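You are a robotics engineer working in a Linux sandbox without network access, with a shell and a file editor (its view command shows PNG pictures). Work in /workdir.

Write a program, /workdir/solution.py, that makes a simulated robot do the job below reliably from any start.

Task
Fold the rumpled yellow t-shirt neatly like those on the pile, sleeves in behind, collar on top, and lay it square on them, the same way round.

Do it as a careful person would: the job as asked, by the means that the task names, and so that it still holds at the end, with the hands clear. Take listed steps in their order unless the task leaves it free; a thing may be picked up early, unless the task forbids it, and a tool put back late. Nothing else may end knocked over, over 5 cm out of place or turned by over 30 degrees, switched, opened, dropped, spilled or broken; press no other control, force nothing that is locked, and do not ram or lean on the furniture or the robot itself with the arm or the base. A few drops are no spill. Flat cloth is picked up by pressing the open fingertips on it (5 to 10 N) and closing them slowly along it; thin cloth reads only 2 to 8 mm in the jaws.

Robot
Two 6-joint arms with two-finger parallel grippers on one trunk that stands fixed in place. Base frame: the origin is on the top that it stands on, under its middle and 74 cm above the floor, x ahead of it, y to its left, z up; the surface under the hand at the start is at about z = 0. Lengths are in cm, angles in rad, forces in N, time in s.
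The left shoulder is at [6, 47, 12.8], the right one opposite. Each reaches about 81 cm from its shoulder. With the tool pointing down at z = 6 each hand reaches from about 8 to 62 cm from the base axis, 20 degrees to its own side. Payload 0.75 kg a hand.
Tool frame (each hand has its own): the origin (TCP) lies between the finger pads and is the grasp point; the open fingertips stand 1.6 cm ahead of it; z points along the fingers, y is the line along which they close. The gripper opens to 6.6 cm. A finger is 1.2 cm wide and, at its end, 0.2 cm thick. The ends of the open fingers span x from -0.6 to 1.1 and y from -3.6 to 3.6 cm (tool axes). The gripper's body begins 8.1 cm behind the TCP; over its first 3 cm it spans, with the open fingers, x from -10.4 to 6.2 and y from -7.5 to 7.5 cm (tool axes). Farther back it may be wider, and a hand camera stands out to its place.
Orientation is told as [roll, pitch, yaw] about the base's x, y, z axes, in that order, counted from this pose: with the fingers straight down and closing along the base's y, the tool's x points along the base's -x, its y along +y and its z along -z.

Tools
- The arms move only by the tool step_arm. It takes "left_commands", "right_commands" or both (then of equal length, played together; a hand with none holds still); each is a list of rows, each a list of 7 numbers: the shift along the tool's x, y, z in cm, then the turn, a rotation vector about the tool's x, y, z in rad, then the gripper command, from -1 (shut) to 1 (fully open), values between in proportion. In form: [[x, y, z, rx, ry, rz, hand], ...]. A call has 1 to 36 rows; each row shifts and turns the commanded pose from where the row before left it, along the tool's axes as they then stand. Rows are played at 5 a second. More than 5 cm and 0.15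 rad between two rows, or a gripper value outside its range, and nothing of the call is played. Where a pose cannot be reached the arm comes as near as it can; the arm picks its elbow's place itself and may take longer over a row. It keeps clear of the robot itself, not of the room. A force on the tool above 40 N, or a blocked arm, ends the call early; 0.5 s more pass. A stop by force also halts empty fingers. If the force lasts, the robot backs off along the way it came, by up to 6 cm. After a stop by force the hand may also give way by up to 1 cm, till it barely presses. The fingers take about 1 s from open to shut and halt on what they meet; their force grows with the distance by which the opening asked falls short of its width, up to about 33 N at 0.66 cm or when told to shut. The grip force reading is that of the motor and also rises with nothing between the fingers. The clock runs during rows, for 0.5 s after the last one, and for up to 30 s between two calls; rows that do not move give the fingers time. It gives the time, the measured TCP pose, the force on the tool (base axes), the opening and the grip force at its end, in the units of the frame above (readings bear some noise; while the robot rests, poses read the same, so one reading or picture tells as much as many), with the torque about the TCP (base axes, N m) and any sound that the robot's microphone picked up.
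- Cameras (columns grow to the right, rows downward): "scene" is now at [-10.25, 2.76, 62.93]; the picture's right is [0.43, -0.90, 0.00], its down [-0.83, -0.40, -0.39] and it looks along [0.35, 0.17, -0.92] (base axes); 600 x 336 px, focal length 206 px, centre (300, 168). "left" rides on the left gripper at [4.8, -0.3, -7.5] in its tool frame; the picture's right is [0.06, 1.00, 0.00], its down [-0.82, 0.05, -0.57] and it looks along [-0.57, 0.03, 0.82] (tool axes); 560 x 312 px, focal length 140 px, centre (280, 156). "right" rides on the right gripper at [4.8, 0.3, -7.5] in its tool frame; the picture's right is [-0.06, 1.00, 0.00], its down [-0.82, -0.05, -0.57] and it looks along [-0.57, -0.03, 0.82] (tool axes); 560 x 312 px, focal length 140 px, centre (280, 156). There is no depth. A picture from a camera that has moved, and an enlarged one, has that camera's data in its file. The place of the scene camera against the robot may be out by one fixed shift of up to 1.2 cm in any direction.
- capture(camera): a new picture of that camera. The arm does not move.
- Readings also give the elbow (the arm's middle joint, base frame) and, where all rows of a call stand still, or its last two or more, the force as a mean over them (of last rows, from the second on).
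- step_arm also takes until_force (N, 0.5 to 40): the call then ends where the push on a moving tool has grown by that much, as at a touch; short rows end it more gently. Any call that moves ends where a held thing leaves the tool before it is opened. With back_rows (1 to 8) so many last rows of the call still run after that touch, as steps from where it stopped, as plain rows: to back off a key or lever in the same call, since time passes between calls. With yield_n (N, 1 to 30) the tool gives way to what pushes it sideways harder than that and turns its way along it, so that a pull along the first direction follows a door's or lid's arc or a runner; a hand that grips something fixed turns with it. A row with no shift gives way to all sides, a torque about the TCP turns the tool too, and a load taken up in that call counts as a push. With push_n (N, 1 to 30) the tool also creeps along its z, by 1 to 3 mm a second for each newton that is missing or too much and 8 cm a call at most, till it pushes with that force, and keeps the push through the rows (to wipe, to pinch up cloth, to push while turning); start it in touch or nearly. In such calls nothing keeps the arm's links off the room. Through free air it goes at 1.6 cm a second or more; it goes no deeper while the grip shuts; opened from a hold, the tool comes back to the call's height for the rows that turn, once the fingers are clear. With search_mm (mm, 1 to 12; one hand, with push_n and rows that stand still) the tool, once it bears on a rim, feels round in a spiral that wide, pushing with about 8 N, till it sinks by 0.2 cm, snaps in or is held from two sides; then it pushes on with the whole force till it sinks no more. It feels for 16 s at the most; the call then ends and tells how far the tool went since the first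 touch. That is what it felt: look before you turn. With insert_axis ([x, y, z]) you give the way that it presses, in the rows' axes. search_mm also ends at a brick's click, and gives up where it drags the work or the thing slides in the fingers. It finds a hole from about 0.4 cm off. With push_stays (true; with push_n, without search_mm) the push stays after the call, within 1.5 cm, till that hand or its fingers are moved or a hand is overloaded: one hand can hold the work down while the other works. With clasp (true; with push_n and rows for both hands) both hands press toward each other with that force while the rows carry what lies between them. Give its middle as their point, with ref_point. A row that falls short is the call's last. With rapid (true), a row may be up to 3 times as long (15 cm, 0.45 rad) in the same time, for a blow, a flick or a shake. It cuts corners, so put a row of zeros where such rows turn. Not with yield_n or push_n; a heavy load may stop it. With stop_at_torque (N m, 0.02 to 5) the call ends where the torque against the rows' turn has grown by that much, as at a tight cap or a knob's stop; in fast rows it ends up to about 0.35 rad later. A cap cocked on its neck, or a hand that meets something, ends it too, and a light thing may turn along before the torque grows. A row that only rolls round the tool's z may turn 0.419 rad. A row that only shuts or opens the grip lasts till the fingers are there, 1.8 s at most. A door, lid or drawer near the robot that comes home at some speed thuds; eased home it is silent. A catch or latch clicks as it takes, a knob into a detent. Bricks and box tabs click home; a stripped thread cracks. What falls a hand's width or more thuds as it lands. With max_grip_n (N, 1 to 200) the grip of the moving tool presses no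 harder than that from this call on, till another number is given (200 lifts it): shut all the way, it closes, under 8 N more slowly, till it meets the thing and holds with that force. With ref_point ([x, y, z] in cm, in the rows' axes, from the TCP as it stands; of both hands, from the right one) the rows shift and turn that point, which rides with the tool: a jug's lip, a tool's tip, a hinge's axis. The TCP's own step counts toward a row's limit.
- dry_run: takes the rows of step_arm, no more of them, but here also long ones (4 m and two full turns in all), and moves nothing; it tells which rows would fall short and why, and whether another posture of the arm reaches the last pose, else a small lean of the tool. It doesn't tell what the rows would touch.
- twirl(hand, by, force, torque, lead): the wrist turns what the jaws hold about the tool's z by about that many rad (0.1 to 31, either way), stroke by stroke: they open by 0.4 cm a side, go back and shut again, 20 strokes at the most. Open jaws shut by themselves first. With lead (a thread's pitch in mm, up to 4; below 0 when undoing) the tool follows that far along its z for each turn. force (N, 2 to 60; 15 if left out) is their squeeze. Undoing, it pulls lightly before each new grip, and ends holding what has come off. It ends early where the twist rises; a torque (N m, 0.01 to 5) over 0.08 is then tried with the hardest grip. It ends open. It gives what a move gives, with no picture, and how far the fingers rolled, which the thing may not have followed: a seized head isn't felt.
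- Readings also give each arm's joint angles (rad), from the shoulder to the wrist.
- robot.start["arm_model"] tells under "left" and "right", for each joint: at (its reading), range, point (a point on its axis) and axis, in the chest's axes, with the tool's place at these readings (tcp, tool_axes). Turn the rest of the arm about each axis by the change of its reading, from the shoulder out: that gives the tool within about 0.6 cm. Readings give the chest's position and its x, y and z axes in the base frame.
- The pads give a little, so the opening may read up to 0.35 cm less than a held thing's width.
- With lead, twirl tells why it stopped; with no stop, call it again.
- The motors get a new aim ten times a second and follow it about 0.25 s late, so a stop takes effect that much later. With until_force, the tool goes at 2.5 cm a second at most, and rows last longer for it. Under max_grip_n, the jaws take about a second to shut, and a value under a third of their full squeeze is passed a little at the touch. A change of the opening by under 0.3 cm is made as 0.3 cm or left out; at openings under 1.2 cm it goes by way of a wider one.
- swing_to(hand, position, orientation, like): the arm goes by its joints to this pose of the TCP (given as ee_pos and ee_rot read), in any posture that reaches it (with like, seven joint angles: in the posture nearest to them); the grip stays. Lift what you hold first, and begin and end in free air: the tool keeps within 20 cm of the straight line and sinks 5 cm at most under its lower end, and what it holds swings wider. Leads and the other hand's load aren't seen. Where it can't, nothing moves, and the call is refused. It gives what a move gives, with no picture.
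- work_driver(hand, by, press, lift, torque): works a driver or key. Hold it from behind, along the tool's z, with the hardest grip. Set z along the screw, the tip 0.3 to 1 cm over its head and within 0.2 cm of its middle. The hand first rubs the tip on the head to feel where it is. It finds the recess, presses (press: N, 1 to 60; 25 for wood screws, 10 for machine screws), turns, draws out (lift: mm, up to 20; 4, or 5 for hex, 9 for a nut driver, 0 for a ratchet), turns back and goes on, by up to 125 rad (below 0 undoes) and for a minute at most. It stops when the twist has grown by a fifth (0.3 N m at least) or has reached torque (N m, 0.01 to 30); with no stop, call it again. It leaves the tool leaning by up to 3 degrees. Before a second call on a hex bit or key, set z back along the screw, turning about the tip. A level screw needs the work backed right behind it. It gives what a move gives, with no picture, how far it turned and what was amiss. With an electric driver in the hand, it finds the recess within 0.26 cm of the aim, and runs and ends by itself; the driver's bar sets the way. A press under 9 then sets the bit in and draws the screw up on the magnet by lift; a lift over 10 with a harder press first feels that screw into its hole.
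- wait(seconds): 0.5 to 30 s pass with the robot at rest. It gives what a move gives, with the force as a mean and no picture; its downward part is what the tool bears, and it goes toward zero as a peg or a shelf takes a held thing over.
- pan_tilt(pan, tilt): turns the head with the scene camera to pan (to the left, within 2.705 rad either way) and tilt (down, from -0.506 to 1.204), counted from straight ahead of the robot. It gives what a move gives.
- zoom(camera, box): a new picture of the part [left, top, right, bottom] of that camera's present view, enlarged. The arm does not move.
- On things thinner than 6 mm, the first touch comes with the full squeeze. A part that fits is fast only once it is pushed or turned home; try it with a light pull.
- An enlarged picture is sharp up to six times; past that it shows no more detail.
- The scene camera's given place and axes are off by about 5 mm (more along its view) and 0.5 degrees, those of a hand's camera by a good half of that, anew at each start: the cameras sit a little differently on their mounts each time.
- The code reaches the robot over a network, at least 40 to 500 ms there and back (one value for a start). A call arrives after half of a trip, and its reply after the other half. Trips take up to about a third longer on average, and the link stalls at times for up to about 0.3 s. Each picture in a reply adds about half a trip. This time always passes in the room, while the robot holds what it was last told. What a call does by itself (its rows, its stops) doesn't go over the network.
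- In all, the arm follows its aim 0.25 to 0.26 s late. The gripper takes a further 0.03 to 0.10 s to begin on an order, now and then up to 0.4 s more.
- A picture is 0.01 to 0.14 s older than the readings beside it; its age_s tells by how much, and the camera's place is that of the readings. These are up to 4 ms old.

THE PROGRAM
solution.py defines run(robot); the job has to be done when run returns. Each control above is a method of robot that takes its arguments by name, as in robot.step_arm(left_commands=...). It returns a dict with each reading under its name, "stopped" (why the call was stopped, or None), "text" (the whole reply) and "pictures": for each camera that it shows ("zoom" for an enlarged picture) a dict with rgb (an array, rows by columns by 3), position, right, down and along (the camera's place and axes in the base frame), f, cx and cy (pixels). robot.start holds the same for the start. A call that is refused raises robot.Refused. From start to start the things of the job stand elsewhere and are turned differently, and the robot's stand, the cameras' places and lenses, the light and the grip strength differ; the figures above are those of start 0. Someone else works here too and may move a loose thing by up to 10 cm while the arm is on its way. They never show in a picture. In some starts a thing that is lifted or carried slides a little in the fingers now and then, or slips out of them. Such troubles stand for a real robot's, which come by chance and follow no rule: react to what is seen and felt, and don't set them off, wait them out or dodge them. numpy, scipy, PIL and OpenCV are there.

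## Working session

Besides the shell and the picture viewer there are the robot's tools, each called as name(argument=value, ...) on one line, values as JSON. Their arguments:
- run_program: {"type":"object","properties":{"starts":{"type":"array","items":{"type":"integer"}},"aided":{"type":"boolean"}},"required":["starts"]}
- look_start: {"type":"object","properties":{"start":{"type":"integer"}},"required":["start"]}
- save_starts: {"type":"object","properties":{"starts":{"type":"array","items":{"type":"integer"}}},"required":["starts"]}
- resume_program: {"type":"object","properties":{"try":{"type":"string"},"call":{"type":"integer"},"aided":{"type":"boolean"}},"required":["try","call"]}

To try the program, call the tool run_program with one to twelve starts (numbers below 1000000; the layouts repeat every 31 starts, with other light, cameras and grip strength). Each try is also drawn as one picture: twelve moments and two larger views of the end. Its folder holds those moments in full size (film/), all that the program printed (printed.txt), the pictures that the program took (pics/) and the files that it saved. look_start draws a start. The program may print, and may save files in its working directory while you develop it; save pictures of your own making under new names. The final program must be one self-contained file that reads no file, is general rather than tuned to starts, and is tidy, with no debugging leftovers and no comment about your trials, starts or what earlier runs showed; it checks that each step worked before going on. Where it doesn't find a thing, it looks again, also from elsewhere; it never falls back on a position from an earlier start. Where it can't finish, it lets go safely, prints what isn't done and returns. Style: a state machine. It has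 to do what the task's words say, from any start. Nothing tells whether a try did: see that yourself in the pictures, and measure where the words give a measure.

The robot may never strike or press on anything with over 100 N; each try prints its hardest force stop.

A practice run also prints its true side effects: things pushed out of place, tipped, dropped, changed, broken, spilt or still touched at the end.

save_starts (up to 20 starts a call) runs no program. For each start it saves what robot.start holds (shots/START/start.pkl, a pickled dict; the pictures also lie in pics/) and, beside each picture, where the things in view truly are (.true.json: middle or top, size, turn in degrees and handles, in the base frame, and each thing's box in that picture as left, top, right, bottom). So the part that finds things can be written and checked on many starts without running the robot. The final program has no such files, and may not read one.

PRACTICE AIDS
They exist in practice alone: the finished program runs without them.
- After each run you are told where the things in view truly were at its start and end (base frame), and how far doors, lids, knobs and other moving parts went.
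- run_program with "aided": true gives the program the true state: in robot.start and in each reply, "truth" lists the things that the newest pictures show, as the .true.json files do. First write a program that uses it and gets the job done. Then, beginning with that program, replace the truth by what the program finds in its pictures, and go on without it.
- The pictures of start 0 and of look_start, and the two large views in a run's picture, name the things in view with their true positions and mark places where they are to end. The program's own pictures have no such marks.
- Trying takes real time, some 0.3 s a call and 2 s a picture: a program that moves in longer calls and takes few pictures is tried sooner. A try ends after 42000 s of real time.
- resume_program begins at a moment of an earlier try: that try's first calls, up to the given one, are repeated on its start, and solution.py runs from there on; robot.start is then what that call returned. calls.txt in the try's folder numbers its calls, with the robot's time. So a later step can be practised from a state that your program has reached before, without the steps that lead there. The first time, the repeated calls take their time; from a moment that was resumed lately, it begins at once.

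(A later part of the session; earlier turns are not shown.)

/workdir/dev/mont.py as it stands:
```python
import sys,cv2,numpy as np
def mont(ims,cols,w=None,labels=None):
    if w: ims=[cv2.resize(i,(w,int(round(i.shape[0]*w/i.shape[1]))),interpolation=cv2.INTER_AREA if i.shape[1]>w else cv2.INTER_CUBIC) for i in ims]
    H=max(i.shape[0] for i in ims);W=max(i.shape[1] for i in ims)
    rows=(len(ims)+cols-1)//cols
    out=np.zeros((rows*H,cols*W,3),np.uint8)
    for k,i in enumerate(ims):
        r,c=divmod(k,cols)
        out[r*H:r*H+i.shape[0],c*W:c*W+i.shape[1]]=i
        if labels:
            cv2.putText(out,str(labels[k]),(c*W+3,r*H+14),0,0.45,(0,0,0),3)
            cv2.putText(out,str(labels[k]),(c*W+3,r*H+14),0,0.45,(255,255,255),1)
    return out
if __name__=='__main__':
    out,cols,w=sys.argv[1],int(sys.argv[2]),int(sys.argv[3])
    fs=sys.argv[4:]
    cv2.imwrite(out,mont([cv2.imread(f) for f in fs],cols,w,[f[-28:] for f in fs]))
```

View /workdir/view/a.png

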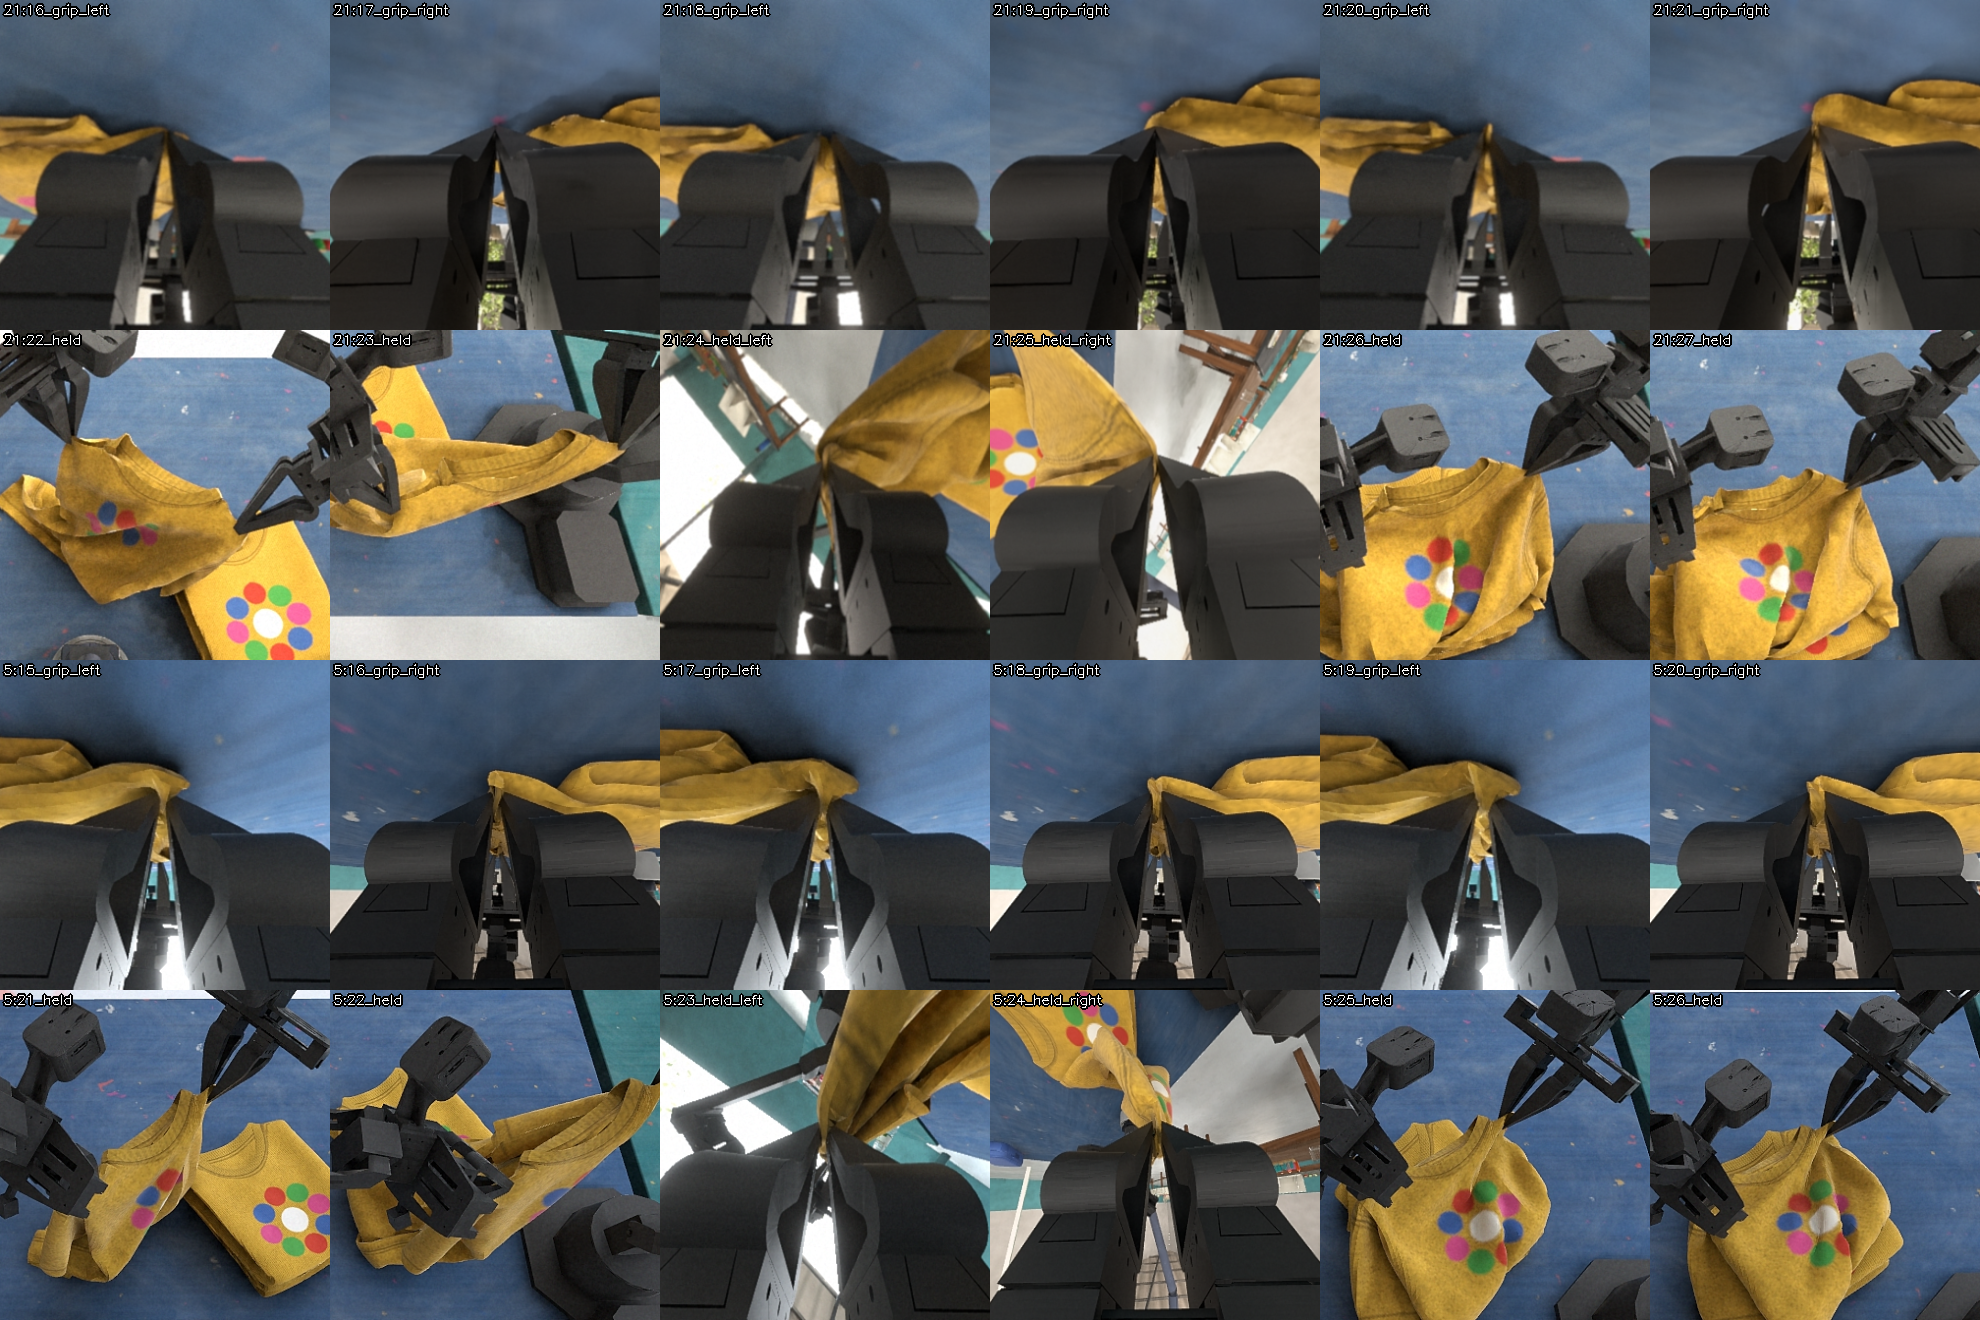

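```bash
cd /workdir; sed -n 70,200p src/h_survey.py
```

```text
            origins.append(floor.middles - turned.mean(0))
            angles.append(np.full(len(floor.middles), angle))
            points = origins[-1][:, None] + turned
            costs.append(sampled(floor.loose, points).sum(1) + sampled(floor.blocked, points[:, :len(body)]).max(1)
                         + 0.01 * np.linalg.norm(floor.middles - (20, 0), axis=1))
        costs = np.concatenate(costs)
        kept = costs < costs.min() + 30
        self.origins, self.angles, self.costs = np.vstack(origins)[kept], np.concatenate(angles)[kept], costs[kept]
        self.v = direction(self.angles)
        self.u = self.v[:, ::-1] * (1, -1)

    def world(self, local):
        return self.origins + local[0] * self.u + local[1] * self.v

    def pair(self, spots, shift=(0, 0), height=0.0):
        """The cost in each frame of having the hands above these spots."""
        return pair_cost({side: self.world(np.add(spot, shift)) for side, spot in spots.items()}, height)

    def firm(self, *spots):
        """The cost in each frame of needing these spots on the table and in plain view."""
        return sum(sampled(self.floor.firm, self.world(spot)) for spot in spots)

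    def lay(self, spots, way, profile):
        """The cost in each frame of laying cloth down along a way, with the hands ending on these spots."""
        return self.pair(spots) + self.pair(spots, -profile[0, 0] * np.array(way), profile[0, 1])

    def best(self, costs):
        total = self.costs + costs
        return float(total.min()), Frame(self.origins[total.argmin()], self.angles[total.argmin()])


def lattice(us, vs):
    return np.array([(u, v) for u in us for v in vs], float)


# The shirt's parts and pinches in its own frame, and the ways of the hands as (way still to go, height).
BODY = lattice(np.linspace(-HALF_WIDTH, HALF_WIDTH, 9), np.linspace(-LENGTH, -2, 11))
SLEEVES = np.array([(way * u, v) for way in (1, -1) for u, v in ((19, -7), (24, -10), (18, -12), (21.5, -14), (19, -18))])
DIAGONAL = Frame((-4.75, -26.75), -2.25)
TOP_PINCH, HEM_PINCH = -3.3, 2.0 - LENGTH
SHOULDER_SPOT, CORNER_SPOT = (12.3, -4.0), (13.4, HEM_PINCH)
SHEET_SLOPE = slope_down(40, 6)
DIAGONAL_SLOPE = slope_down(30, 6, 1.5)
TRAIL_SLOPE = slope_down(51, 4, 6)
FIRST_FOLD_SLOPE = np.array([(41, 35.5), (35, 32), (29, 25.5), (23, 18.5), (16, 13), (10, 8.2), (5, 4.5), (0, 1.0)])
SECOND_FOLD_RISE = np.array([(1.8, 5), (5.5, 10), (10.5, 14.5), (15, 16.5), (19, 16.5)])
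SECOND_FOLD_SLOPE = np.array([(14, 11.8), (9.5, 8.2), (4.7, 4.4), (0, 1.0)])
HALF_FOLD_RISE = np.array([(26, 4), (28.5, 9), (32, 15)])
HALF_FOLD_SLOPE = np.array([(24, 15.5), (17, 15.3), (12, 13.5), (7.5, 10), (3.2, 5.5), (0, 1.5)])
HALF_FOLD_TRAVEL = 25.0
PILE_SLOPE = np.array([(19.5, 20.5), (19, 15.5), (13, 13), (7.5, 10), (3.2, 6.5), (0.7, 3.8), (0, 1.8)]) + (0, Pile.HEIGHT)


def fold_spots(way, top_hand):
    """The ends of a side's crease, shared out between the hands."""
    return {top_hand: np.array([way * CREASE, TOP_PINCH]), OTHER[top_hand]: np.array([way * CREASE, HEM_PINCH])}


def across(spot, right_hand):
    """A spot on the shirt's right and its mirror image, shared out between the hands."""
    return {right_hand: np.array(spot), OTHER[right_hand]: np.array(spot) * (-1, 1)}


class Survey:
    """The best places on this table for each step, as (cost, frame), with an eye to the steps that follow."""

    def __init__(self, eyes):
        self.pile, self.floor = eyes.pile, Floor(eyes)
        self.edge_of = {side: -int(SIGN[side]) if self.pile.frame.v[0] > 0 else int(SIGN[side]) for side in SIDES}
        self.strips = {key: place for way in (1, -1) for key, place in self._strips(way).items()}

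    def _strips(self, way):
        """Where to lay the shirt as its first side is folded, by that side and the hand at the collar."""
        body = BODY.copy()
        body[:, 0] = way * np.minimum(way * body[:, 0], CREASE)
        places = Places(self.floor, np.unique(body, axis=0), SLEEVES[way * SLEEVES[:, 0] < 0])
        later = np.minimum(*(places.pair(spots) + places.pair(spots, (way * 19, 0), 15)
                             for spots in (fold_spots(-way, side) for side in SIDES)))
        later += places.firm(*lattice((-CREASE, CREASE), (TOP_PINCH, -22, HEM_PINCH)), (0, 0), (0, -LENGTH))
        middle = {side: (7 * self.edge_of[side], -21) for side in SIDES}
        later += places.pair(middle) + places.pair(middle, (0, 7), 15) + places.pair(middle, (0, -HALF_FOLD_TRAVEL))
        later += 0.5 * places.firm(*lattice((-CREASE, 0, CREASE), [-22 - HALF_FOLD_TRAVEL]))
        later += sum(0.15 * excess(11 - self.pile.distance(places.world((u, -21 - HALF_FOLD_TRAVEL)))) for u in (-9, 9))
        later += snug_cost({side: places.world(np.add(spot, (0, -5))) for side, spot in middle.items()})
        later += 0.3 * wrapped(places.angles - self.pile.frame.angle) ** 2
        return {(way, side): places.best(later + places.lay(fold_spots(way, side), (way, 0), FIRST_FOLD_SLOPE))
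                for side in SIDES}

    def _flat(self):
        """The places for the whole shirt, and the cost in each of going on to fold it."""
        places = Places(self.floor, BODY, SLEEVES)
        later = np.min([cost + places.pair(fold_spots(way, side))
                        + places.firm(*fold_spots(way, side).values(), (way * 14, -LENGTH), (way * 14, -30))
                        for (way, side), (cost, _) in self.strips.items()], 0)
        return places, later + places.firm((-8, 0), (8, 0))

    @functools.cache
    def sheet(self, spot, right_hand):
        """Where to lay the whole shirt, held by its shoulders or by the corners of its hem."""
        places, later = self._flat
        way = (0, 1 if spot == SHOULDER_SPOT else -1)
        return places.best(later + places.lay(across(spot, right_hand), way, SHEET_SLOPE))

    @functools.cache
    def diagonal(self, first, way):
        """Where to lay the shirt out between a cuff, in the first hand and on this side, and the far corner of its hem."""
        def placed(points):
            local = DIAGONAL.local(points)
            return np.stack([way * local[..., 0], -np.abs(local[..., 1])], -1)

        places = Places(self.floor, placed(BODY[DIAGONAL.local(BODY)[:, 1] < 1]), placed(SLEEVES))
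        later = np.minimum(*(places.pair({side: placed(spot) for side, spot in across(SHOULDER_SPOT, hand).items()})
                             + self.sheet(SHOULDER_SPOT, hand)[0] for hand in SIDES))
        later += places.firm(*placed(lattice((-12, 0, 12), [-2])))
        if way < 0:
            later += 10 + min(self.sheet(CORNER_SPOT, hand)[0] for hand in SIDES) - min(self.strips.values(), key=cost_of)[0]
        return places.best(later + places.lay(across((way * 24, 0), first), (0, 1), DIAGONAL_SLOPE))

    @functools.cache
    def trail(self, side):
        """Where one hand draws the hanging shirt out, so that the other hand reaches its far end."""
        places = Places(self.floor, lattice((-6, 0, 6), np.arange(-48, -5, 4)), lattice([0], (-4, 0)))
        costs = sum(places.pair({side: (0, 0), OTHER[side]: (0, v)}) + places.firm((0, v)) for v in (-48, -38))
        costs += reach_cost(side, places.world((0, -TRAIL_SLOPE[0, 0])), TRAIL_SLOPE[0, 1])
        costs += min(self.diagonal(side, way)[0] for way in (1, -1))
        return places.best(costs + 4 * (1 - np.cos(places.angles - SIGN[side] * math.pi / 4)))
```

```bash
cd /workdir && cat src/f_plan.py; sed -n 1,167p src/a_geometry.py | grep -v '^$' | head -150
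```

```text
# ---------------------------------------------------------------- planning

TWIST_STEP = math.radians(10)
TWISTS = TWIST_STEP * np.arange(-14, 15)
TILTS = np.radians(np.arange(-30, 51, 5))
LEANS = turn([(0, 0, 0)] + [angle * at_height(direction(azimuth), 0.0) for angle in np.radians(np.arange(12, 100, 12))
                            for azimuth in np.radians(np.arange(0, 360, 20))])


def pose_costs(side, point, axes, pile, partner=None):
    """How awkward poses are: out of reach, or near the post, the pile, the table or the other hand."""
    span, stoop, bend, forearm = arm_posture(side, point + 1.0 * UP, axes)
    roll = np.arctan2((forearm * axes[..., 1]).sum(-1), -(forearm * axes[..., 0]).sum(-1))
    cost = 8 * excess(span - WRIST_REACH + 0.3) + 0.1 * excess(span - 55) + 1000 * excess(stoop - STOOP + 0.02)
    cost += 100 * excess(bend - WRIST_BEND + 0.08)
    sideways = unit(np.cross(UP, forearm))
    droop = (np.cross(sideways, forearm) * axes[..., 2]).sum(-1)
    cost += 30 * excess(0.3 - droop) + 30 * excess(np.abs(roll) - 2.5)
    hull = point + np.swapaxes(axes @ GRIPPER_HULL.T, -1, -2)
    arm = (point - HAND * axes[..., 2])[..., None, :] - forearm[..., None, :] * np.array([[0], [9], [18]])
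    cost += 0.2 * excess(16 - np.linalg.norm(arm[..., 0, :2] - SHOULDER[side][:2], axis=-1))
    gap = np.minimum(post_distance(hull).min(-1), post_distance(arm).min(-1) - 3.5)
    cost += 0.5 * excess(5 - gap) + 15 * excess(2.8 - gap)
    cost += 5 * excess(1 - hull[..., 2].min(-1))
    if pile.distance(point) < 25 and point[2] < 25:
        cost += 5 * excess(2 - np.maximum(pile.distance(hull), hull[..., 2] - Pile.HEIGHT).min(-1))
    if partner is not None:
        middle = (point[:2] + partner[:2]) / 2
        cost += 3 * excess(((hull[..., :2] - middle) @ unit(partner[:2] - middle)).max(-1) + 2.5)
    return cost + (1.0 if point[2] < 10 else 0.3) * (1 + axes[..., 2, 2]) + (point[2] < 10) * 2 * axes[..., 2, 1] ** 2


class Pinch:
    """Where the fingers are to pinch, and the heading of the line along which they close."""

    def __init__(self, point, closing, height=0.3, strictness=4.0):
        self.point, self.closing, self.strictness = at_height(point, height), closing, strictness


class Plan:
    """Poses for one hand or two along legs of points, so that the cloth in the fingers is twisted little.

    A hand starts with a Pinch or from the pose in which it holds cloth already. A leg gives each
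    hand an array of points.
    """

    def __init__(self, pile, starts, legs, twist_cost=1.0):
        sides = list(starts)
        first = {side: start.point if isinstance(start, Pinch) else start[0] for side, start in starts.items()}
        lines = {side: np.vstack([first[side]] + [leg[side] for leg in legs]) for side in sides}
        ends = np.cumsum([0] + [len(leg[sides[0]]) for leg in legs])
        between = lines[sides[0]] - lines[sides[-1]]
        turns = np.unwrap(np.arctan2(between[:, 1], between[:, 0]))
        self.cost, poses = 0.0, {}
        for side in sides:
            partners = lines[OTHER[side]] if len(sides) == 2 else [None] * len(turns)
            cost, axes = self._axes_along(pile, side, starts[side], lines[side], partners, turns, twist_cost)
            self.cost += cost
            poses[side] = list(zip(lines[side], axes))
        self.starts = {side: poses[side][0] for side in sides}
        self.legs = [{side: poses[side][a + 1:b + 1] for side in sides} for a, b in zip(ends, ends[1:])]

    @staticmethod
    def _axes_along(pile, side, start, points, partners, turns, twist_cost):
        """Chooses first the yaw at each point and then the lean, each time for the whole way at once."""
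        pinching = isinstance(start, Pinch)
        natural = (start.closing - QUARTER if pinching else yaw_of(start[1])) + turns - turns[0]
        bearings = np.unwrap([bearing(side, point) for point in points])
        yaws = list((bearings + wrapped(natural - bearings, TWIST_STEP))[:, None] + TWISTS)
        options = [LEANS @ tool_axes(yaw[:, None], 0.0) for yaw in yaws]
        if pinching:
            options[0] = tool_axes(yaws[0][:, None], TILTS)
            first = start.strictness * wrapped(yaws[0] - natural[0], math.pi) ** 2 + 0.15 * TWISTS ** 2
        else:
            yaws[0] = bearings[:1] + wrapped(natural[0] - bearings[0])
            options[0], first = start[1][None, None], 0.0
        costs = [pose_costs(side, *stop) for stop in zip(points, options, itertools.repeat(pile), partners)]
        twists = [after - before[:, None] for before, after in zip(yaws, yaws[1:])]
        total, chosen = cheapest_chain(
            [first + costs[0].min(1)] + [0.35 * (cost.min(1) + 0.05 * TWISTS ** 2) for cost in costs[1:]],
            [3 * twist_cost * (twist - shared) ** 2 + 50 * excess(np.abs(twist) - 1)
             for twist, shared in zip(twists, np.diff(turns))])
        options = [option[index] for option, index in zip(options, chosen)]
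        _, leans = cheapest_chain([cost[index] * (1 if k else 4) for k, (cost, index) in enumerate(zip(costs, chosen))],
                                  [6 * (1 - before[..., 2] @ after[..., 2].T) for before, after in zip(options, options[1:])])
        return total, [option[index] for option, index in zip(options, leans)]


def cheapest_chain(costs, step_costs):
    """One choice from each list of costs, so that they and the steps between them cost least: (cost, choices)."""
    total, came_from = costs[0], []
    for cost, step in zip(costs[1:], step_costs):
        ways = total[:, None] + step
        came_from.append(ways.argmin(0))
        total = ways.min(0) + cost
    chosen = [total.argmin()]
    for links in reversed(came_from):
        chosen.insert(0, links[chosen[0]])
    return float(total.min()), chosen


def slope_down(length, drag, end_height=1.2):
    """The profile, as (way still to go, height), on which hanging cloth of this length is laid down."""
    share = np.linspace(0, 1, 9)
    return np.stack([(length + drag) * (1 - share), end_height + (length + 2.5 - end_height) * (1 - share ** 1.35)], -1)


def lay_points(spot, way, profile):
    """The points of a hand that follows a profile along a way and ends above spot."""
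    return at_height(np.asarray(spot)[:2] - profile[:, :1] * way, profile[:, 1])


def post_gap(side, points, height):
    """How far ahead of the post an arm passes on its way to points at this height; negative if it passes behind."""
    shoulder = SHOULDER[side][:2]
    offset = points[..., :2] - shoulder
    post = POST_FOOT[:2] + np.multiply.outer((height + 8) / POST_TOP[2], (POST_TOP - POST_FOOT)[:2]) - shoulder
    share = np.clip((offset * post).sum(-1) / ((offset * offset).sum(-1) + 1e-6), 0, 1)
    nearest = share[..., None] * offset - post
    return np.linalg.norm(nearest, axis=-1) * np.where((share < 1) & (nearest[..., 0] < 0), -1, 1)


def detour(side, points):
    """The shifts that take points out of the zone above the shoulder and keep the arm off the post."""
    offset = points[..., :2] - SHOULDER[side][:2]
    shift = unit(offset) * np.maximum(20 - np.linalg.norm(offset, axis=-1, keepdims=True), 0)
    shift[..., 0] += 1.2 * np.maximum(15 - post_gap(side, points, points[..., 2]), 0)
    return at_height(shift, 0.0)


def with_detour(ways, weights):
    """The ways of two hands, shifted alike as far as either of them needs it."""
    left, right = (detour(side, ways[side]) for side in SIDES)
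    shift = np.where(np.abs(left) > np.abs(right), left, right) * np.reshape(weights, (-1, 1))
    return {side: way + shift for side, way in ways.items()}


def lift_points(starts, ends, count=6):
    """Ways on which two hands rise early, turn about each other and keep the cloth between them spread."""
    share = np.linspace(0, 1, count + 1)[1:]
    first, last = (pair["left"] - pair["right"] for pair in (starts, ends))
    angles = heading(first) + share ** 1.5 * wrapped(heading(last) - heading(first))
    spans = np.interp(share, (0, 1), (np.linalg.norm(first[:2]), np.linalg.norm(last[:2])))
    start, end = sum(starts.values()) / 2, sum(ends.values()) / 2
    middles = start + (end - start) * np.stack([share ** 1.5, share ** 1.5, 1 - (1 - share) ** 2], -1)
    ways = {side: middles + at_height(SIGN[side] * spans[:, None] / 2 * direction(angles), 0.0) for side in SIDES}
    return with_detour(ways, np.minimum(3 * (1 - share), 1))


def hang_and_lay(starts, ends, way, profile):
    """Two legs: from the pinches up into a hang, and from there down along a profile to the ends."""
    lay = {side: lay_points(ends[side], way, profile) for side in SIDES}
    raised = {side: at_height(starts[side], max(starts[side][2], 3) + 1) for side in SIDES}
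    lift = lift_points(raised, {side: lay[side][0] for side in SIDES})
    return [{side: np.vstack([raised[side], lift[side]]) for side in SIDES}, {side: lay[side][1:] for side in SIDES}]
import contextlib
import enum
import functools
import itertools
import math
import cv2
import numpy as np
from scipy.optimize import least_squares
from scipy.spatial.transform import Rotation
SIDES = ("left", "right")
OTHER = {"left": "right", "right": "left"}
SIGN = {"left": 1.0, "right": -1.0}
UP = np.array([0.0, 0.0, 1.0])
QUARTER = math.pi / 2
# The robot (cm, rad).
SHOULDER = {side: np.array([6.0, 47.0 * SIGN[side], 12.8]) for side in SIDES}
UPPER_ARM, FOREARM, HAND = 30.6, 30.0, 21.6
WRIST_REACH, WRIST_BEND, STOOP = 59.0, 2.08, 1.2
TOOL_DOWN = np.diag([-1.0, 1.0, -1.0])
FULL_OPENING = 6.6
FINGERTIP = np.array([0.25, 0.0, 1.6])
GRIPPER_HULL = np.array(
    [[6.2, 0, -7], [2.5, 7.5, -8.1], [2.5, -7.5, -8.1], [-2.5, 7.5, -8.1], [-2.5, -7.5, -8.1],
     [2.5, 0, -8.1], [2, 4, -4], [2, -4, -4], [-10.4, 2.5, -8.1], [-10.4, -2.5, -8.1],
     [-13, 0, -12], [4, 0, -14], [4, 4, -20], [4, -4, -20]]) - FINGERTIP
POST_FOOT, POST_TOP = np.array([1.0, 0.0, 0.0]), np.array([-16.0, 0.0, 52.0])
HEAD, HEAD_RADIUS = np.array([-14.0, 0.0, 61.0]), 9.0
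POST_RADIUS, POST_FOOT_RADIUS, ARM_FOOT_RADIUS = 2.5, 5.0, 10.7
class Setback(Exception):
    """A step did not work; the job looks again and goes on from what it sees."""
class OutOfReach(Setback):
    """The hands cannot do a step where the shirt lies."""
# ---------------------------------------------------------------- geometry
def unit(vector):
    vector = np.asarray(vector, float)
    return vector / (np.linalg.norm(vector, axis=-1, keepdims=True) + 1e-9)
def heading(vector):
    return math.atan2(vector[1], vector[0])
def direction(angle):
    return np.stack([np.cos(angle), np.sin(angle)], -1)
def wrapped(angle, period=2 * math.pi):
    return (angle + period / 2) % period - period / 2
def at_height(xy, z):
    xy = np.asarray(xy, float)[..., :2]
    return np.concatenate([xy, np.broadcast_to(z, xy.shape[:-1])[..., None]], -1)
def turn(rotation_vector):
    return Rotation.from_rotvec(rotation_vector).as_matrix()
def turn_between(start, end):
    """The rotation vector, in the axes of start, that leads from start to end."""
    return Rotation.from_matrix(start.T @ end).as_rotvec()
def tool_axes(yaw, tilt):
    """The tool leaning by tilt towards yaw, its fingers closing level and across yaw."""
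    yaw, tilt = np.broadcast_arrays(yaw, tilt)
    ahead, sine, cosine = at_height(direction(yaw), 0.0), np.sin(tilt)[..., None], np.cos(tilt)[..., None]
    return np.stack([-cosine * ahead - sine * UP, np.cross(UP, ahead), sine * ahead - cosine * UP], -1)
def lean_of(axes):
    """The level rotation vector by which a tool leans away from straight down."""
    return unit(np.cross(-UP, axes[:, 2])) * math.acos(np.clip(-axes[2, 2], -1, 1))
def yaw_of(axes):
    """The yaw that a tool has when it is stood upright."""
    return heading(-(turn(-lean_of(axes)) @ axes)[:, 0])
def bearing(side, point):
    return heading(np.asarray(point)[:2] - SHOULDER[side][:2])
def outward(side, point, tilt):
    """The pose at point with the tool leaning straight away from the arm's shoulder."""
    return np.asarray(point, float), tool_axes(bearing(side, point), tilt)
def give(side, point):
    """By how many cm a hand's aim has to sink for each newton that it is to press at this point."""
    return (np.linalg.norm((point - SHOULDER[side])[:2]) / 28) ** 1.8 / 28
def arm_posture(side, point, axes):
    """Shoulder-to-wrist distance, upper arm's stoop, wrist's bend and forearm's direction for poses."""
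    wrist = point - HAND * axes[..., 2] - SHOULDER[side]
    span = np.linalg.norm(wrist, axis=-1)
    inner = np.arccos(np.clip((span ** 2 + FOREARM ** 2 - UPPER_ARM ** 2) / (2 * span * FOREARM), -1, 1))
    slope = np.arctan2(np.hypot(wrist[..., 0], wrist[..., 1]), wrist[..., 2])
    forearm = at_height(unit(wrist[..., :2]) * np.sin(slope + inner)[..., None], np.cos(slope + inner))
    return span, slope - inner, np.arccos(np.clip((forearm * axes[..., 2]).sum(-1), -1, 1)), forearm
def within_reach(side, point, axes):
    """The nearest pose that the arm holds without stretching out or overbending its wrist."""
    for _ in range(400):
        span, stoop, bend, _ = arm_posture(side, point, axes)
        if span <= WRIST_REACH and stoop <= STOOP and bend <= WRIST_BEND:
            break
        away = unit(point - SHOULDER[side])
        if axes[:, 2] @ away > 0.9:
            point = point - 0.1 * away
        else:
            axes = turn(0.01 * unit(np.cross(axes[:, 2], away))) @ axes
    return point, axes
def post_distance(points):
    """The distance of points from the head and the post that carries it."""
    along = POST_TOP - POST_FOOT
    share = np.clip((points - POST_FOOT) @ along / (along @ along), 0, 1)
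    return np.minimum(np.linalg.norm(points - POST_FOOT - share[..., None] * along, axis=-1) - POST_RADIUS,
                      np.linalg.norm(points - HEAD, axis=-1) - HEAD_RADIUS)
def excess(values):
    """The squares of what lies above zero."""
    return np.maximum(values, 0) ** 2
def box_distance(local, half_size):
    """Signed distance of points from a rectangle about the origin."""
    beyond = np.abs(local) - half_size
    return np.linalg.norm(np.maximum(beyond, 0), axis=-1) + np.minimum(beyond.max(-1), 0)
class Frame:
    """Axes on the table: v runs towards a shirt's collar and u to the right of that."""
    def __init__(self, origin, angle):
        self.origin = np.asarray(origin, float)
        self.angle = float(angle)
        self.v = direction(self.angle)
        self.u = np.array([self.v[1], -self.v[0]])
    def world(self, local):
        local = np.asarray(local, float)
        return self.origin + local[..., :1] * self.u + local[..., 1:] * self.v
    def local(self, points):
        offset = np.asarray(points, float)[..., :2] - self.origin
        return np.stack([offset @ self.u, offset @ self.v], -1)
    def moved(self, local=(0.0, 0.0), twist=0.0):
        return Frame(self.world(local), self.angle + twist)
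```

```bash
cd /workdir && python - <<'E'
import glob,cv2,sys
sys.path.insert(0,'dev')
from mont import mont
ims=[];lab=[]
for s in (21,19,5,25):
    fs=sorted(glob.glob(f'runs/015_start{s}/d[0-9]*.png'))
    i=[k for k,f in enumerate(fs) if 'look_lay_on_pile' in f][0]
    held=[f for f in fs[:i] if 'held' in f]
    for f in held[-3:]+[fs[i]]:
        im=cv2.imread(f); ims.append(cv2.resize(im,(440,440),interpolation=cv2.INTER_CUBIC)); lab.append(f'{s}:'+f.split('/')[-1][1:-4])
cv2.imwrite('view/a.png',mont(ims,4,None,lab))
E
ls runs/013_start*/ | grep -i 'end\|held' | sort | uniq -c | head -30; ls shots | head -50
```

```text
      1 d10_end.png
0
1
10
11
12
13
14
15
16
17
18
19
2
20
21
22
23
24
25
26
27
28
29
3
30
4
5
6
7
8
9
```

View /workdir/view/a.png

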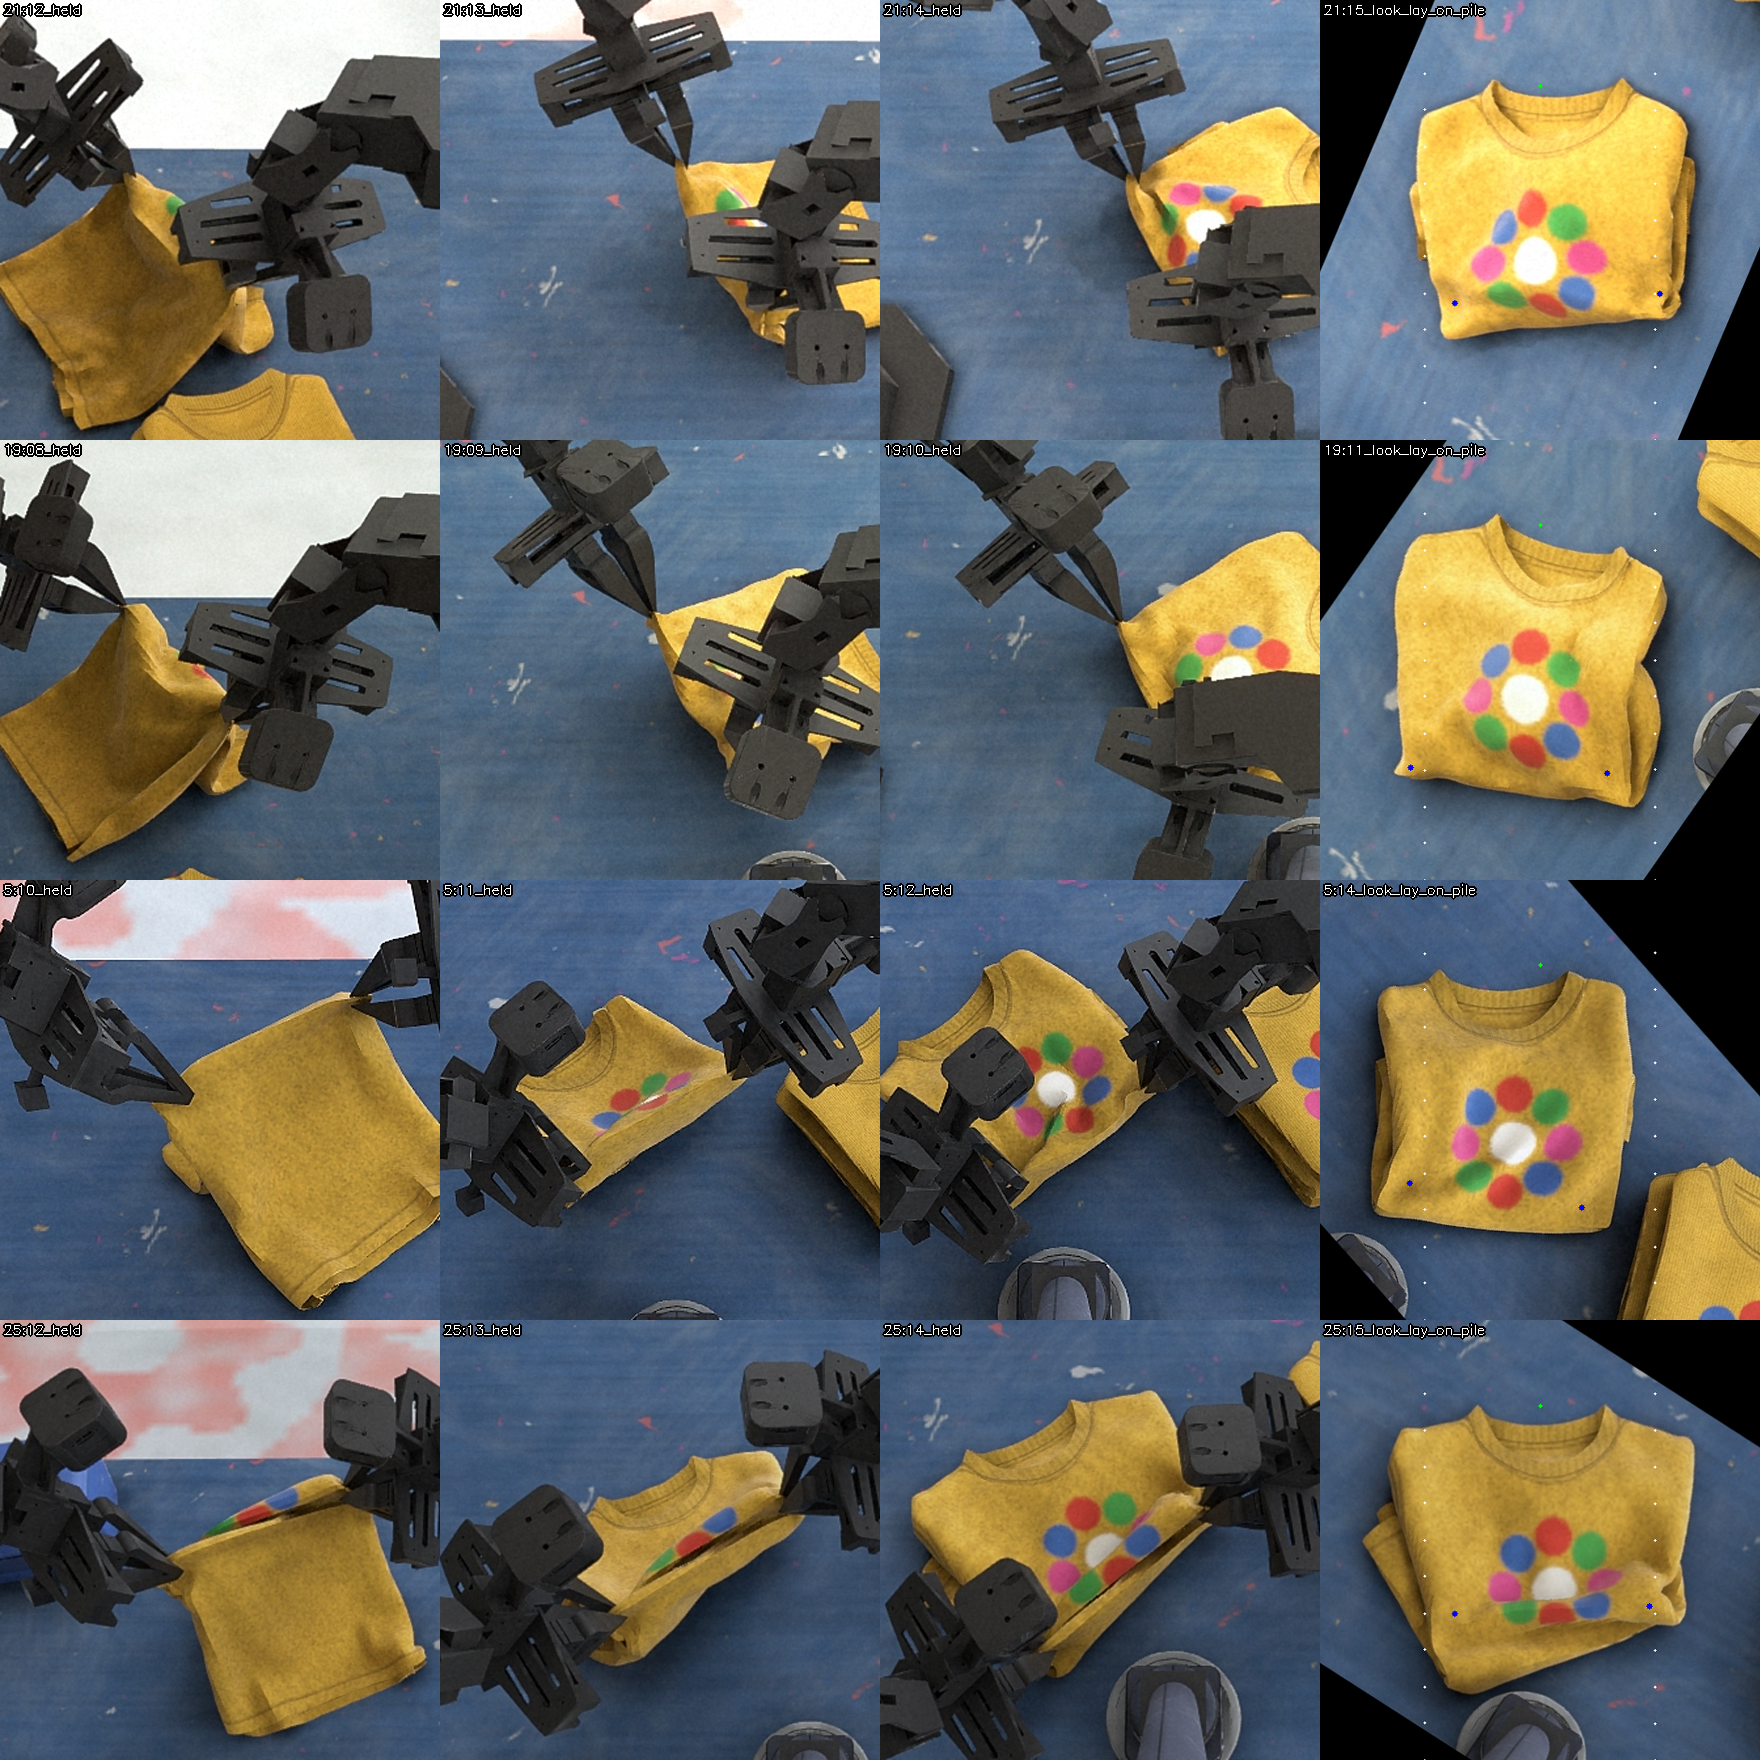

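```bash
cd /workdir && python - <<'E'
import json,glob
for s in range(31):
    f=sorted(glob.glob(f'shots/{s}/pics/*scene*.true.json'))
    d=json.load(open(f[0]))
    th=d if isinstance(d,list) else d.get('things',d)
    p=[t for t in th if 'folded' in t['name']]
    p=max(p,key=lambda t:t['middle'][2]) if p else None
    h=[t for t in th if t['name'].startswith('yellow')]
    l=[t for t in th if t['name']=='lunch box']
    print(s,p and (p['middle'][:2],[v for k,v in p.items() if 'turn' in k][0]+90),h and h[0]['middle'][:2],l and l[0]['middle'][:2])
E
cat dev/puppet.py | head -80; cat dev/fake.py | head -60
```

```text
class Puppet:
    """Paints a make-believe shirt into the pictures and lifts low poses clear of the real one."""
    def __init__(S, r, air, V):
        S.r = r; S.air = air; S.V = V; S.Refused = r.Refused; S.shape = None; S.mark = None; S.cmd = {}; S.shut = {}; S.start = S.fix(dict(r.start)); S.heap = None
        for s in SIDES: S.sync(s, S.start)
    def up(S, p): return p + UP * 9 * np.clip(1 - p[2] / 25, 0, 1) * S.air
    def down(S, p): return p - UP * 9 * np.clip(1 - (p[2] - 9) / 16, 0, 1) * S.air
    def axes(S, o, s): return Rotation.from_euler('xyz', o[s + '_ee_rot']).as_matrix() @ TOOL_DOWN
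    def sync(S, s, o): S.cmd[s] = np.array(o[s + '_ee_pos'], float), S.axes(o, s)
    def fix(S, o):
        for s in SIDES:
            if s + '_ee_pos' in o: o[s + '_ee_pos'] = S.down(np.array(o[s + '_ee_pos'], float)).tolist()
            if S.shut.get(s) and s + '_grip_width' in o: o[s + '_grip_width'] = 1.2
        return o
    def pan_tilt(S, **k): return S.fix(S.r.pan_tilt(**k))
    def wait(S, **k):
        o = S.fix(S.r.wait(**k))
        for s in SIDES: S.sync(s, o)
        return o
    def swing_to(S, **k):
        o = S.fix(S.r.swing_to(**k)); S.cmd[k['hand']] = np.array(k['position']), Rotation.from_euler('xyz', k['orientation']).as_matrix() @ TOOL_DOWN; return o
    def step_arm(S, **k):
        for s in SIDES:
            rows = []
            for r in k.get(s + '_commands', []):
                p, R = S.cmd[s]; q = p + R @ r[:3]; d = R.T @ (S.up(q) - S.up(p)); rows.append([*d.tolist(), *r[3:]]); S.cmd[s] = q, R @ turn(r[3:6]); S.shut[s] = r[6] == -1
            if rows: k[s + '_commands'] = rows
        return S.fix(S.r.step_arm(**k))
    def paint(S, p):
        p = dict(p); v = View(p); im = v.rgb.copy()
        if S.shape is not None:
            m = widened(yellow(im) & ~v.covered_by(S.pile.corners(1.2)), 9) & ~v.covered_by(S.pile.corners(1.2)); ring = widened(m, 15) & ~m & ~v.covered_by(S.pile.corners(1.2))
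            if m.any(): im[widened(m, 9) & ~v.covered_by(S.pile.corners(1.2))] = np.median(im[ring], 0)
            for poly in S.shape: cv2.fillPoly(im, [np.round(16 * (v.pixel(at_height(poly, .5)) - .5)).astype(np.int32)], (220, 170, 50), cv2.LINE_AA, 4)
            off = S.table.top.distance(v.on_plane(np.stack(np.indices(im.shape[:2])[::-1], -1) + .5, .5 * UP, UP)) > 0.2; im[off] = v.rgb[off]
            if S.mark is not None: cv2.fillPoly(im, [v.pixel(at_height(S.mark + 4.4 * direction(np.linspace(0, 6.28, 30)), .5)).astype(np.int32)], (200, 60, 120))
        p['rgb'] = im; return p
    def capture(S, **k): o = S.fix(S.r.capture(**k)); o['pictures'] = {c: S.paint(p) for c, p in o['pictures'].items()}; return o
    def zoom(S, **k): o = S.fix(S.r.zoom(**k)); o['pictures'] = {c: S.paint(p) for c, p in o['pictures'].items()}; return o
    def planned(S, job, best): S.pile = job.eyes.pile; S.table = job.eyes.table
    def trail(S, side, F): S.first = side; S.mark = None; S.shape = [F.world([(-1, 0), (1, 0), (7, -25), (5, -41), (0, -45), (-7, -30)])]
    def after(S, st, job):
        G = job.laid_in; O = resampled(OUTLINE, .4)
        if st is State.SHAKE_OUT:
            e = {s: job.plan.legs[-1][s][-1][0][:2] for s in SIDES}; a, b = e[S.first], e[OTHER[S.first]]; back = unit(job.plan.legs[-1][S.first][0][0][:2] - a)
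            g = 1 if np.cross(at_height(b - a, 0), at_height(back, 0))[2] > 0 else -1; c, h = np.array([-23. * g, -12]), np.array([13.5 * g, -41.5])
            F = Frame((0, 0), heading(b - a) - heading(Frame((0, 0), 0).world(h - c))); F = Frame((a + b) / 2 - F.world((c + h) / 2), F.angle); W = F.world(O); d = (W - a) @ back
            S.shape = [W - np.minimum(d, 0)[:, None] * back, W - (np.maximum(d, 0) + 2 * np.minimum(d, 0))[:, None] * back]; S.mark = F.world((0, -12)) if g > 0 else None; S.flip = g < 0
        elif st in (State.LAY_BY_SHOULDERS, State.LAY_BY_HEM):
            if st is State.LAY_BY_SHOULDERS and (S.flip or S.V.get('hem')): O[:, 1] = np.minimum(O[:, 1], -4)
            S.shape = [G.world(O)]; S.mark = G.world((0, -14.6))
        elif st in (State.FOLD_FIRST_SIDE, State.FOLD_SECOND_SIDE):
            for w in job.folded: O[:, 0] = w * np.minimum(w * O[:, 0], 9.45)
            S.shape = [G.world(O)]; S.mark = G.world((0, -14.6))
        elif st is State.FOLD_IN_HALF:
            O[:, 0] = np.clip(O[:, 0], -9.45, 9.45); O[:, 1] = np.maximum(O[:, 1], -21.5); G = G.moved((0, -25.5)); S.shape = [G.world(O)]; S.mark = G.world((0, -14.6))
        elif st is State.LAY_ON_PILE: S.shape = []; S.mark = None
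# kinematic stand-in robot for smoke tests: replays given pictures
import sys,pickle,numpy as np,cv2,json,glob; sys.path.insert(0,'/workdir/dev')
from sol import *
def scene(s):
    f=glob.glob(f'/workdir/runs/006_start{s}/D.pkl')
    if f: return pickle.load(open(f[0],'rb'))['scene']
    f=f'/workdir/scenes/{s}.png'; d=json.load(open(f[:-4]+'.json')); d['rgb']=cv2.imread(f)[...,::-1].copy(); return d
class Fake:
    class Refused(Exception): pass
    def __init__(S,s):
        S.start=pickle.load(open(f'/workdir/shots/{s}/start.pkl','rb')); S.P=scene(s); S.R={k:v for k,v in S.start.items() if k not in('pictures','text')}; S.t=0
    def out(S,**k): return {**S.R,'time':S.t,'stopped':None,'text':'time',**k}
    def pan_tilt(S,pan,tilt): return S.out()
    def wait(S,seconds): return S.out()
    def swing_to(S,hand,position,orientation,like=None): S.R[hand+'_ee_pos']=position; S.R[hand+'_ee_rot']=orientation; return S.out()
    def capture(S,camera): return S.out(pictures={camera:dict(S.P)})
    def zoom(S,camera,box):
        p=dict(S.P); k=min(600/(box[2]-box[0]),336/(box[3]-box[1])); c=np.array([box[0]+box[2],box[1]+box[3]])/2; t=np.array([300,168])-k*c
        p['rgb']=cv2.warpAffine(p['rgb'],np.array([[k,0,t[0]],[0,k,t[1]]]),(600,336)); p['f']*=k; p['cx']=p['cx']*k+t[0]; p['cy']=p['cy']*k+t[1]
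        return S.out(pictures={'zoom':p})
    def step_arm(S,**k):
        for s in SIDES:
            rows=k.get(s+'_commands')
            if not rows: continue
            assert len(rows)<=36
            p=np.array(S.R[s+'_ee_pos'],float); R=Rotation.from_euler('xyz',S.R[s+'_ee_rot']).as_matrix()@TOOL_DOWN
            for r in rows:
                assert np.linalg.norm(r[:3])<=5 and np.linalg.norm(r[3:6])<=.15 and -1<=r[6]<=1,r
                p=p+R@r[:3]; R=R@turn(r[3:6]); sp=arm_posture(s,p+R@FINGERTIP,R)[0]; assert sp<59.8,(s,p,sp)
            S.R[s+'_ee_pos']=p.tolist(); S.R[s+'_ee_rot']=Rotation.from_matrix(R@TOOL_DOWN).as_euler('xyz').tolist(); S.R[s+'_grip_width']=max(.3,(rows[-1][6]+1)*3.3); n=len(rows)
        S.t+=n*.2+.7; return S.out()
if __name__=='__main__':
    import devsol as D,os,time
    for s in sys.argv[1].split(','):
        os.makedirs(f'/workdir/runs/fake_start{s}',exist_ok=True); os.chdir(f'/workdir/runs/fake_start{s}'); os.system('rm -f d*.png')
        V={**D.BASE,'verbose':0,**eval(sys.argv[2] if len(sys.argv)>2 else '{}')}; p=D.Puppet(Fake(int(s)),False,V); j=D.Dev(p,V,p); print('=====',s); j.run()Traceback (most recent call last):
  File "<stdin>", line 7, in <module>
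  File "<stdin>", line 7, in <lambda>
KeyError: 'middle'
```

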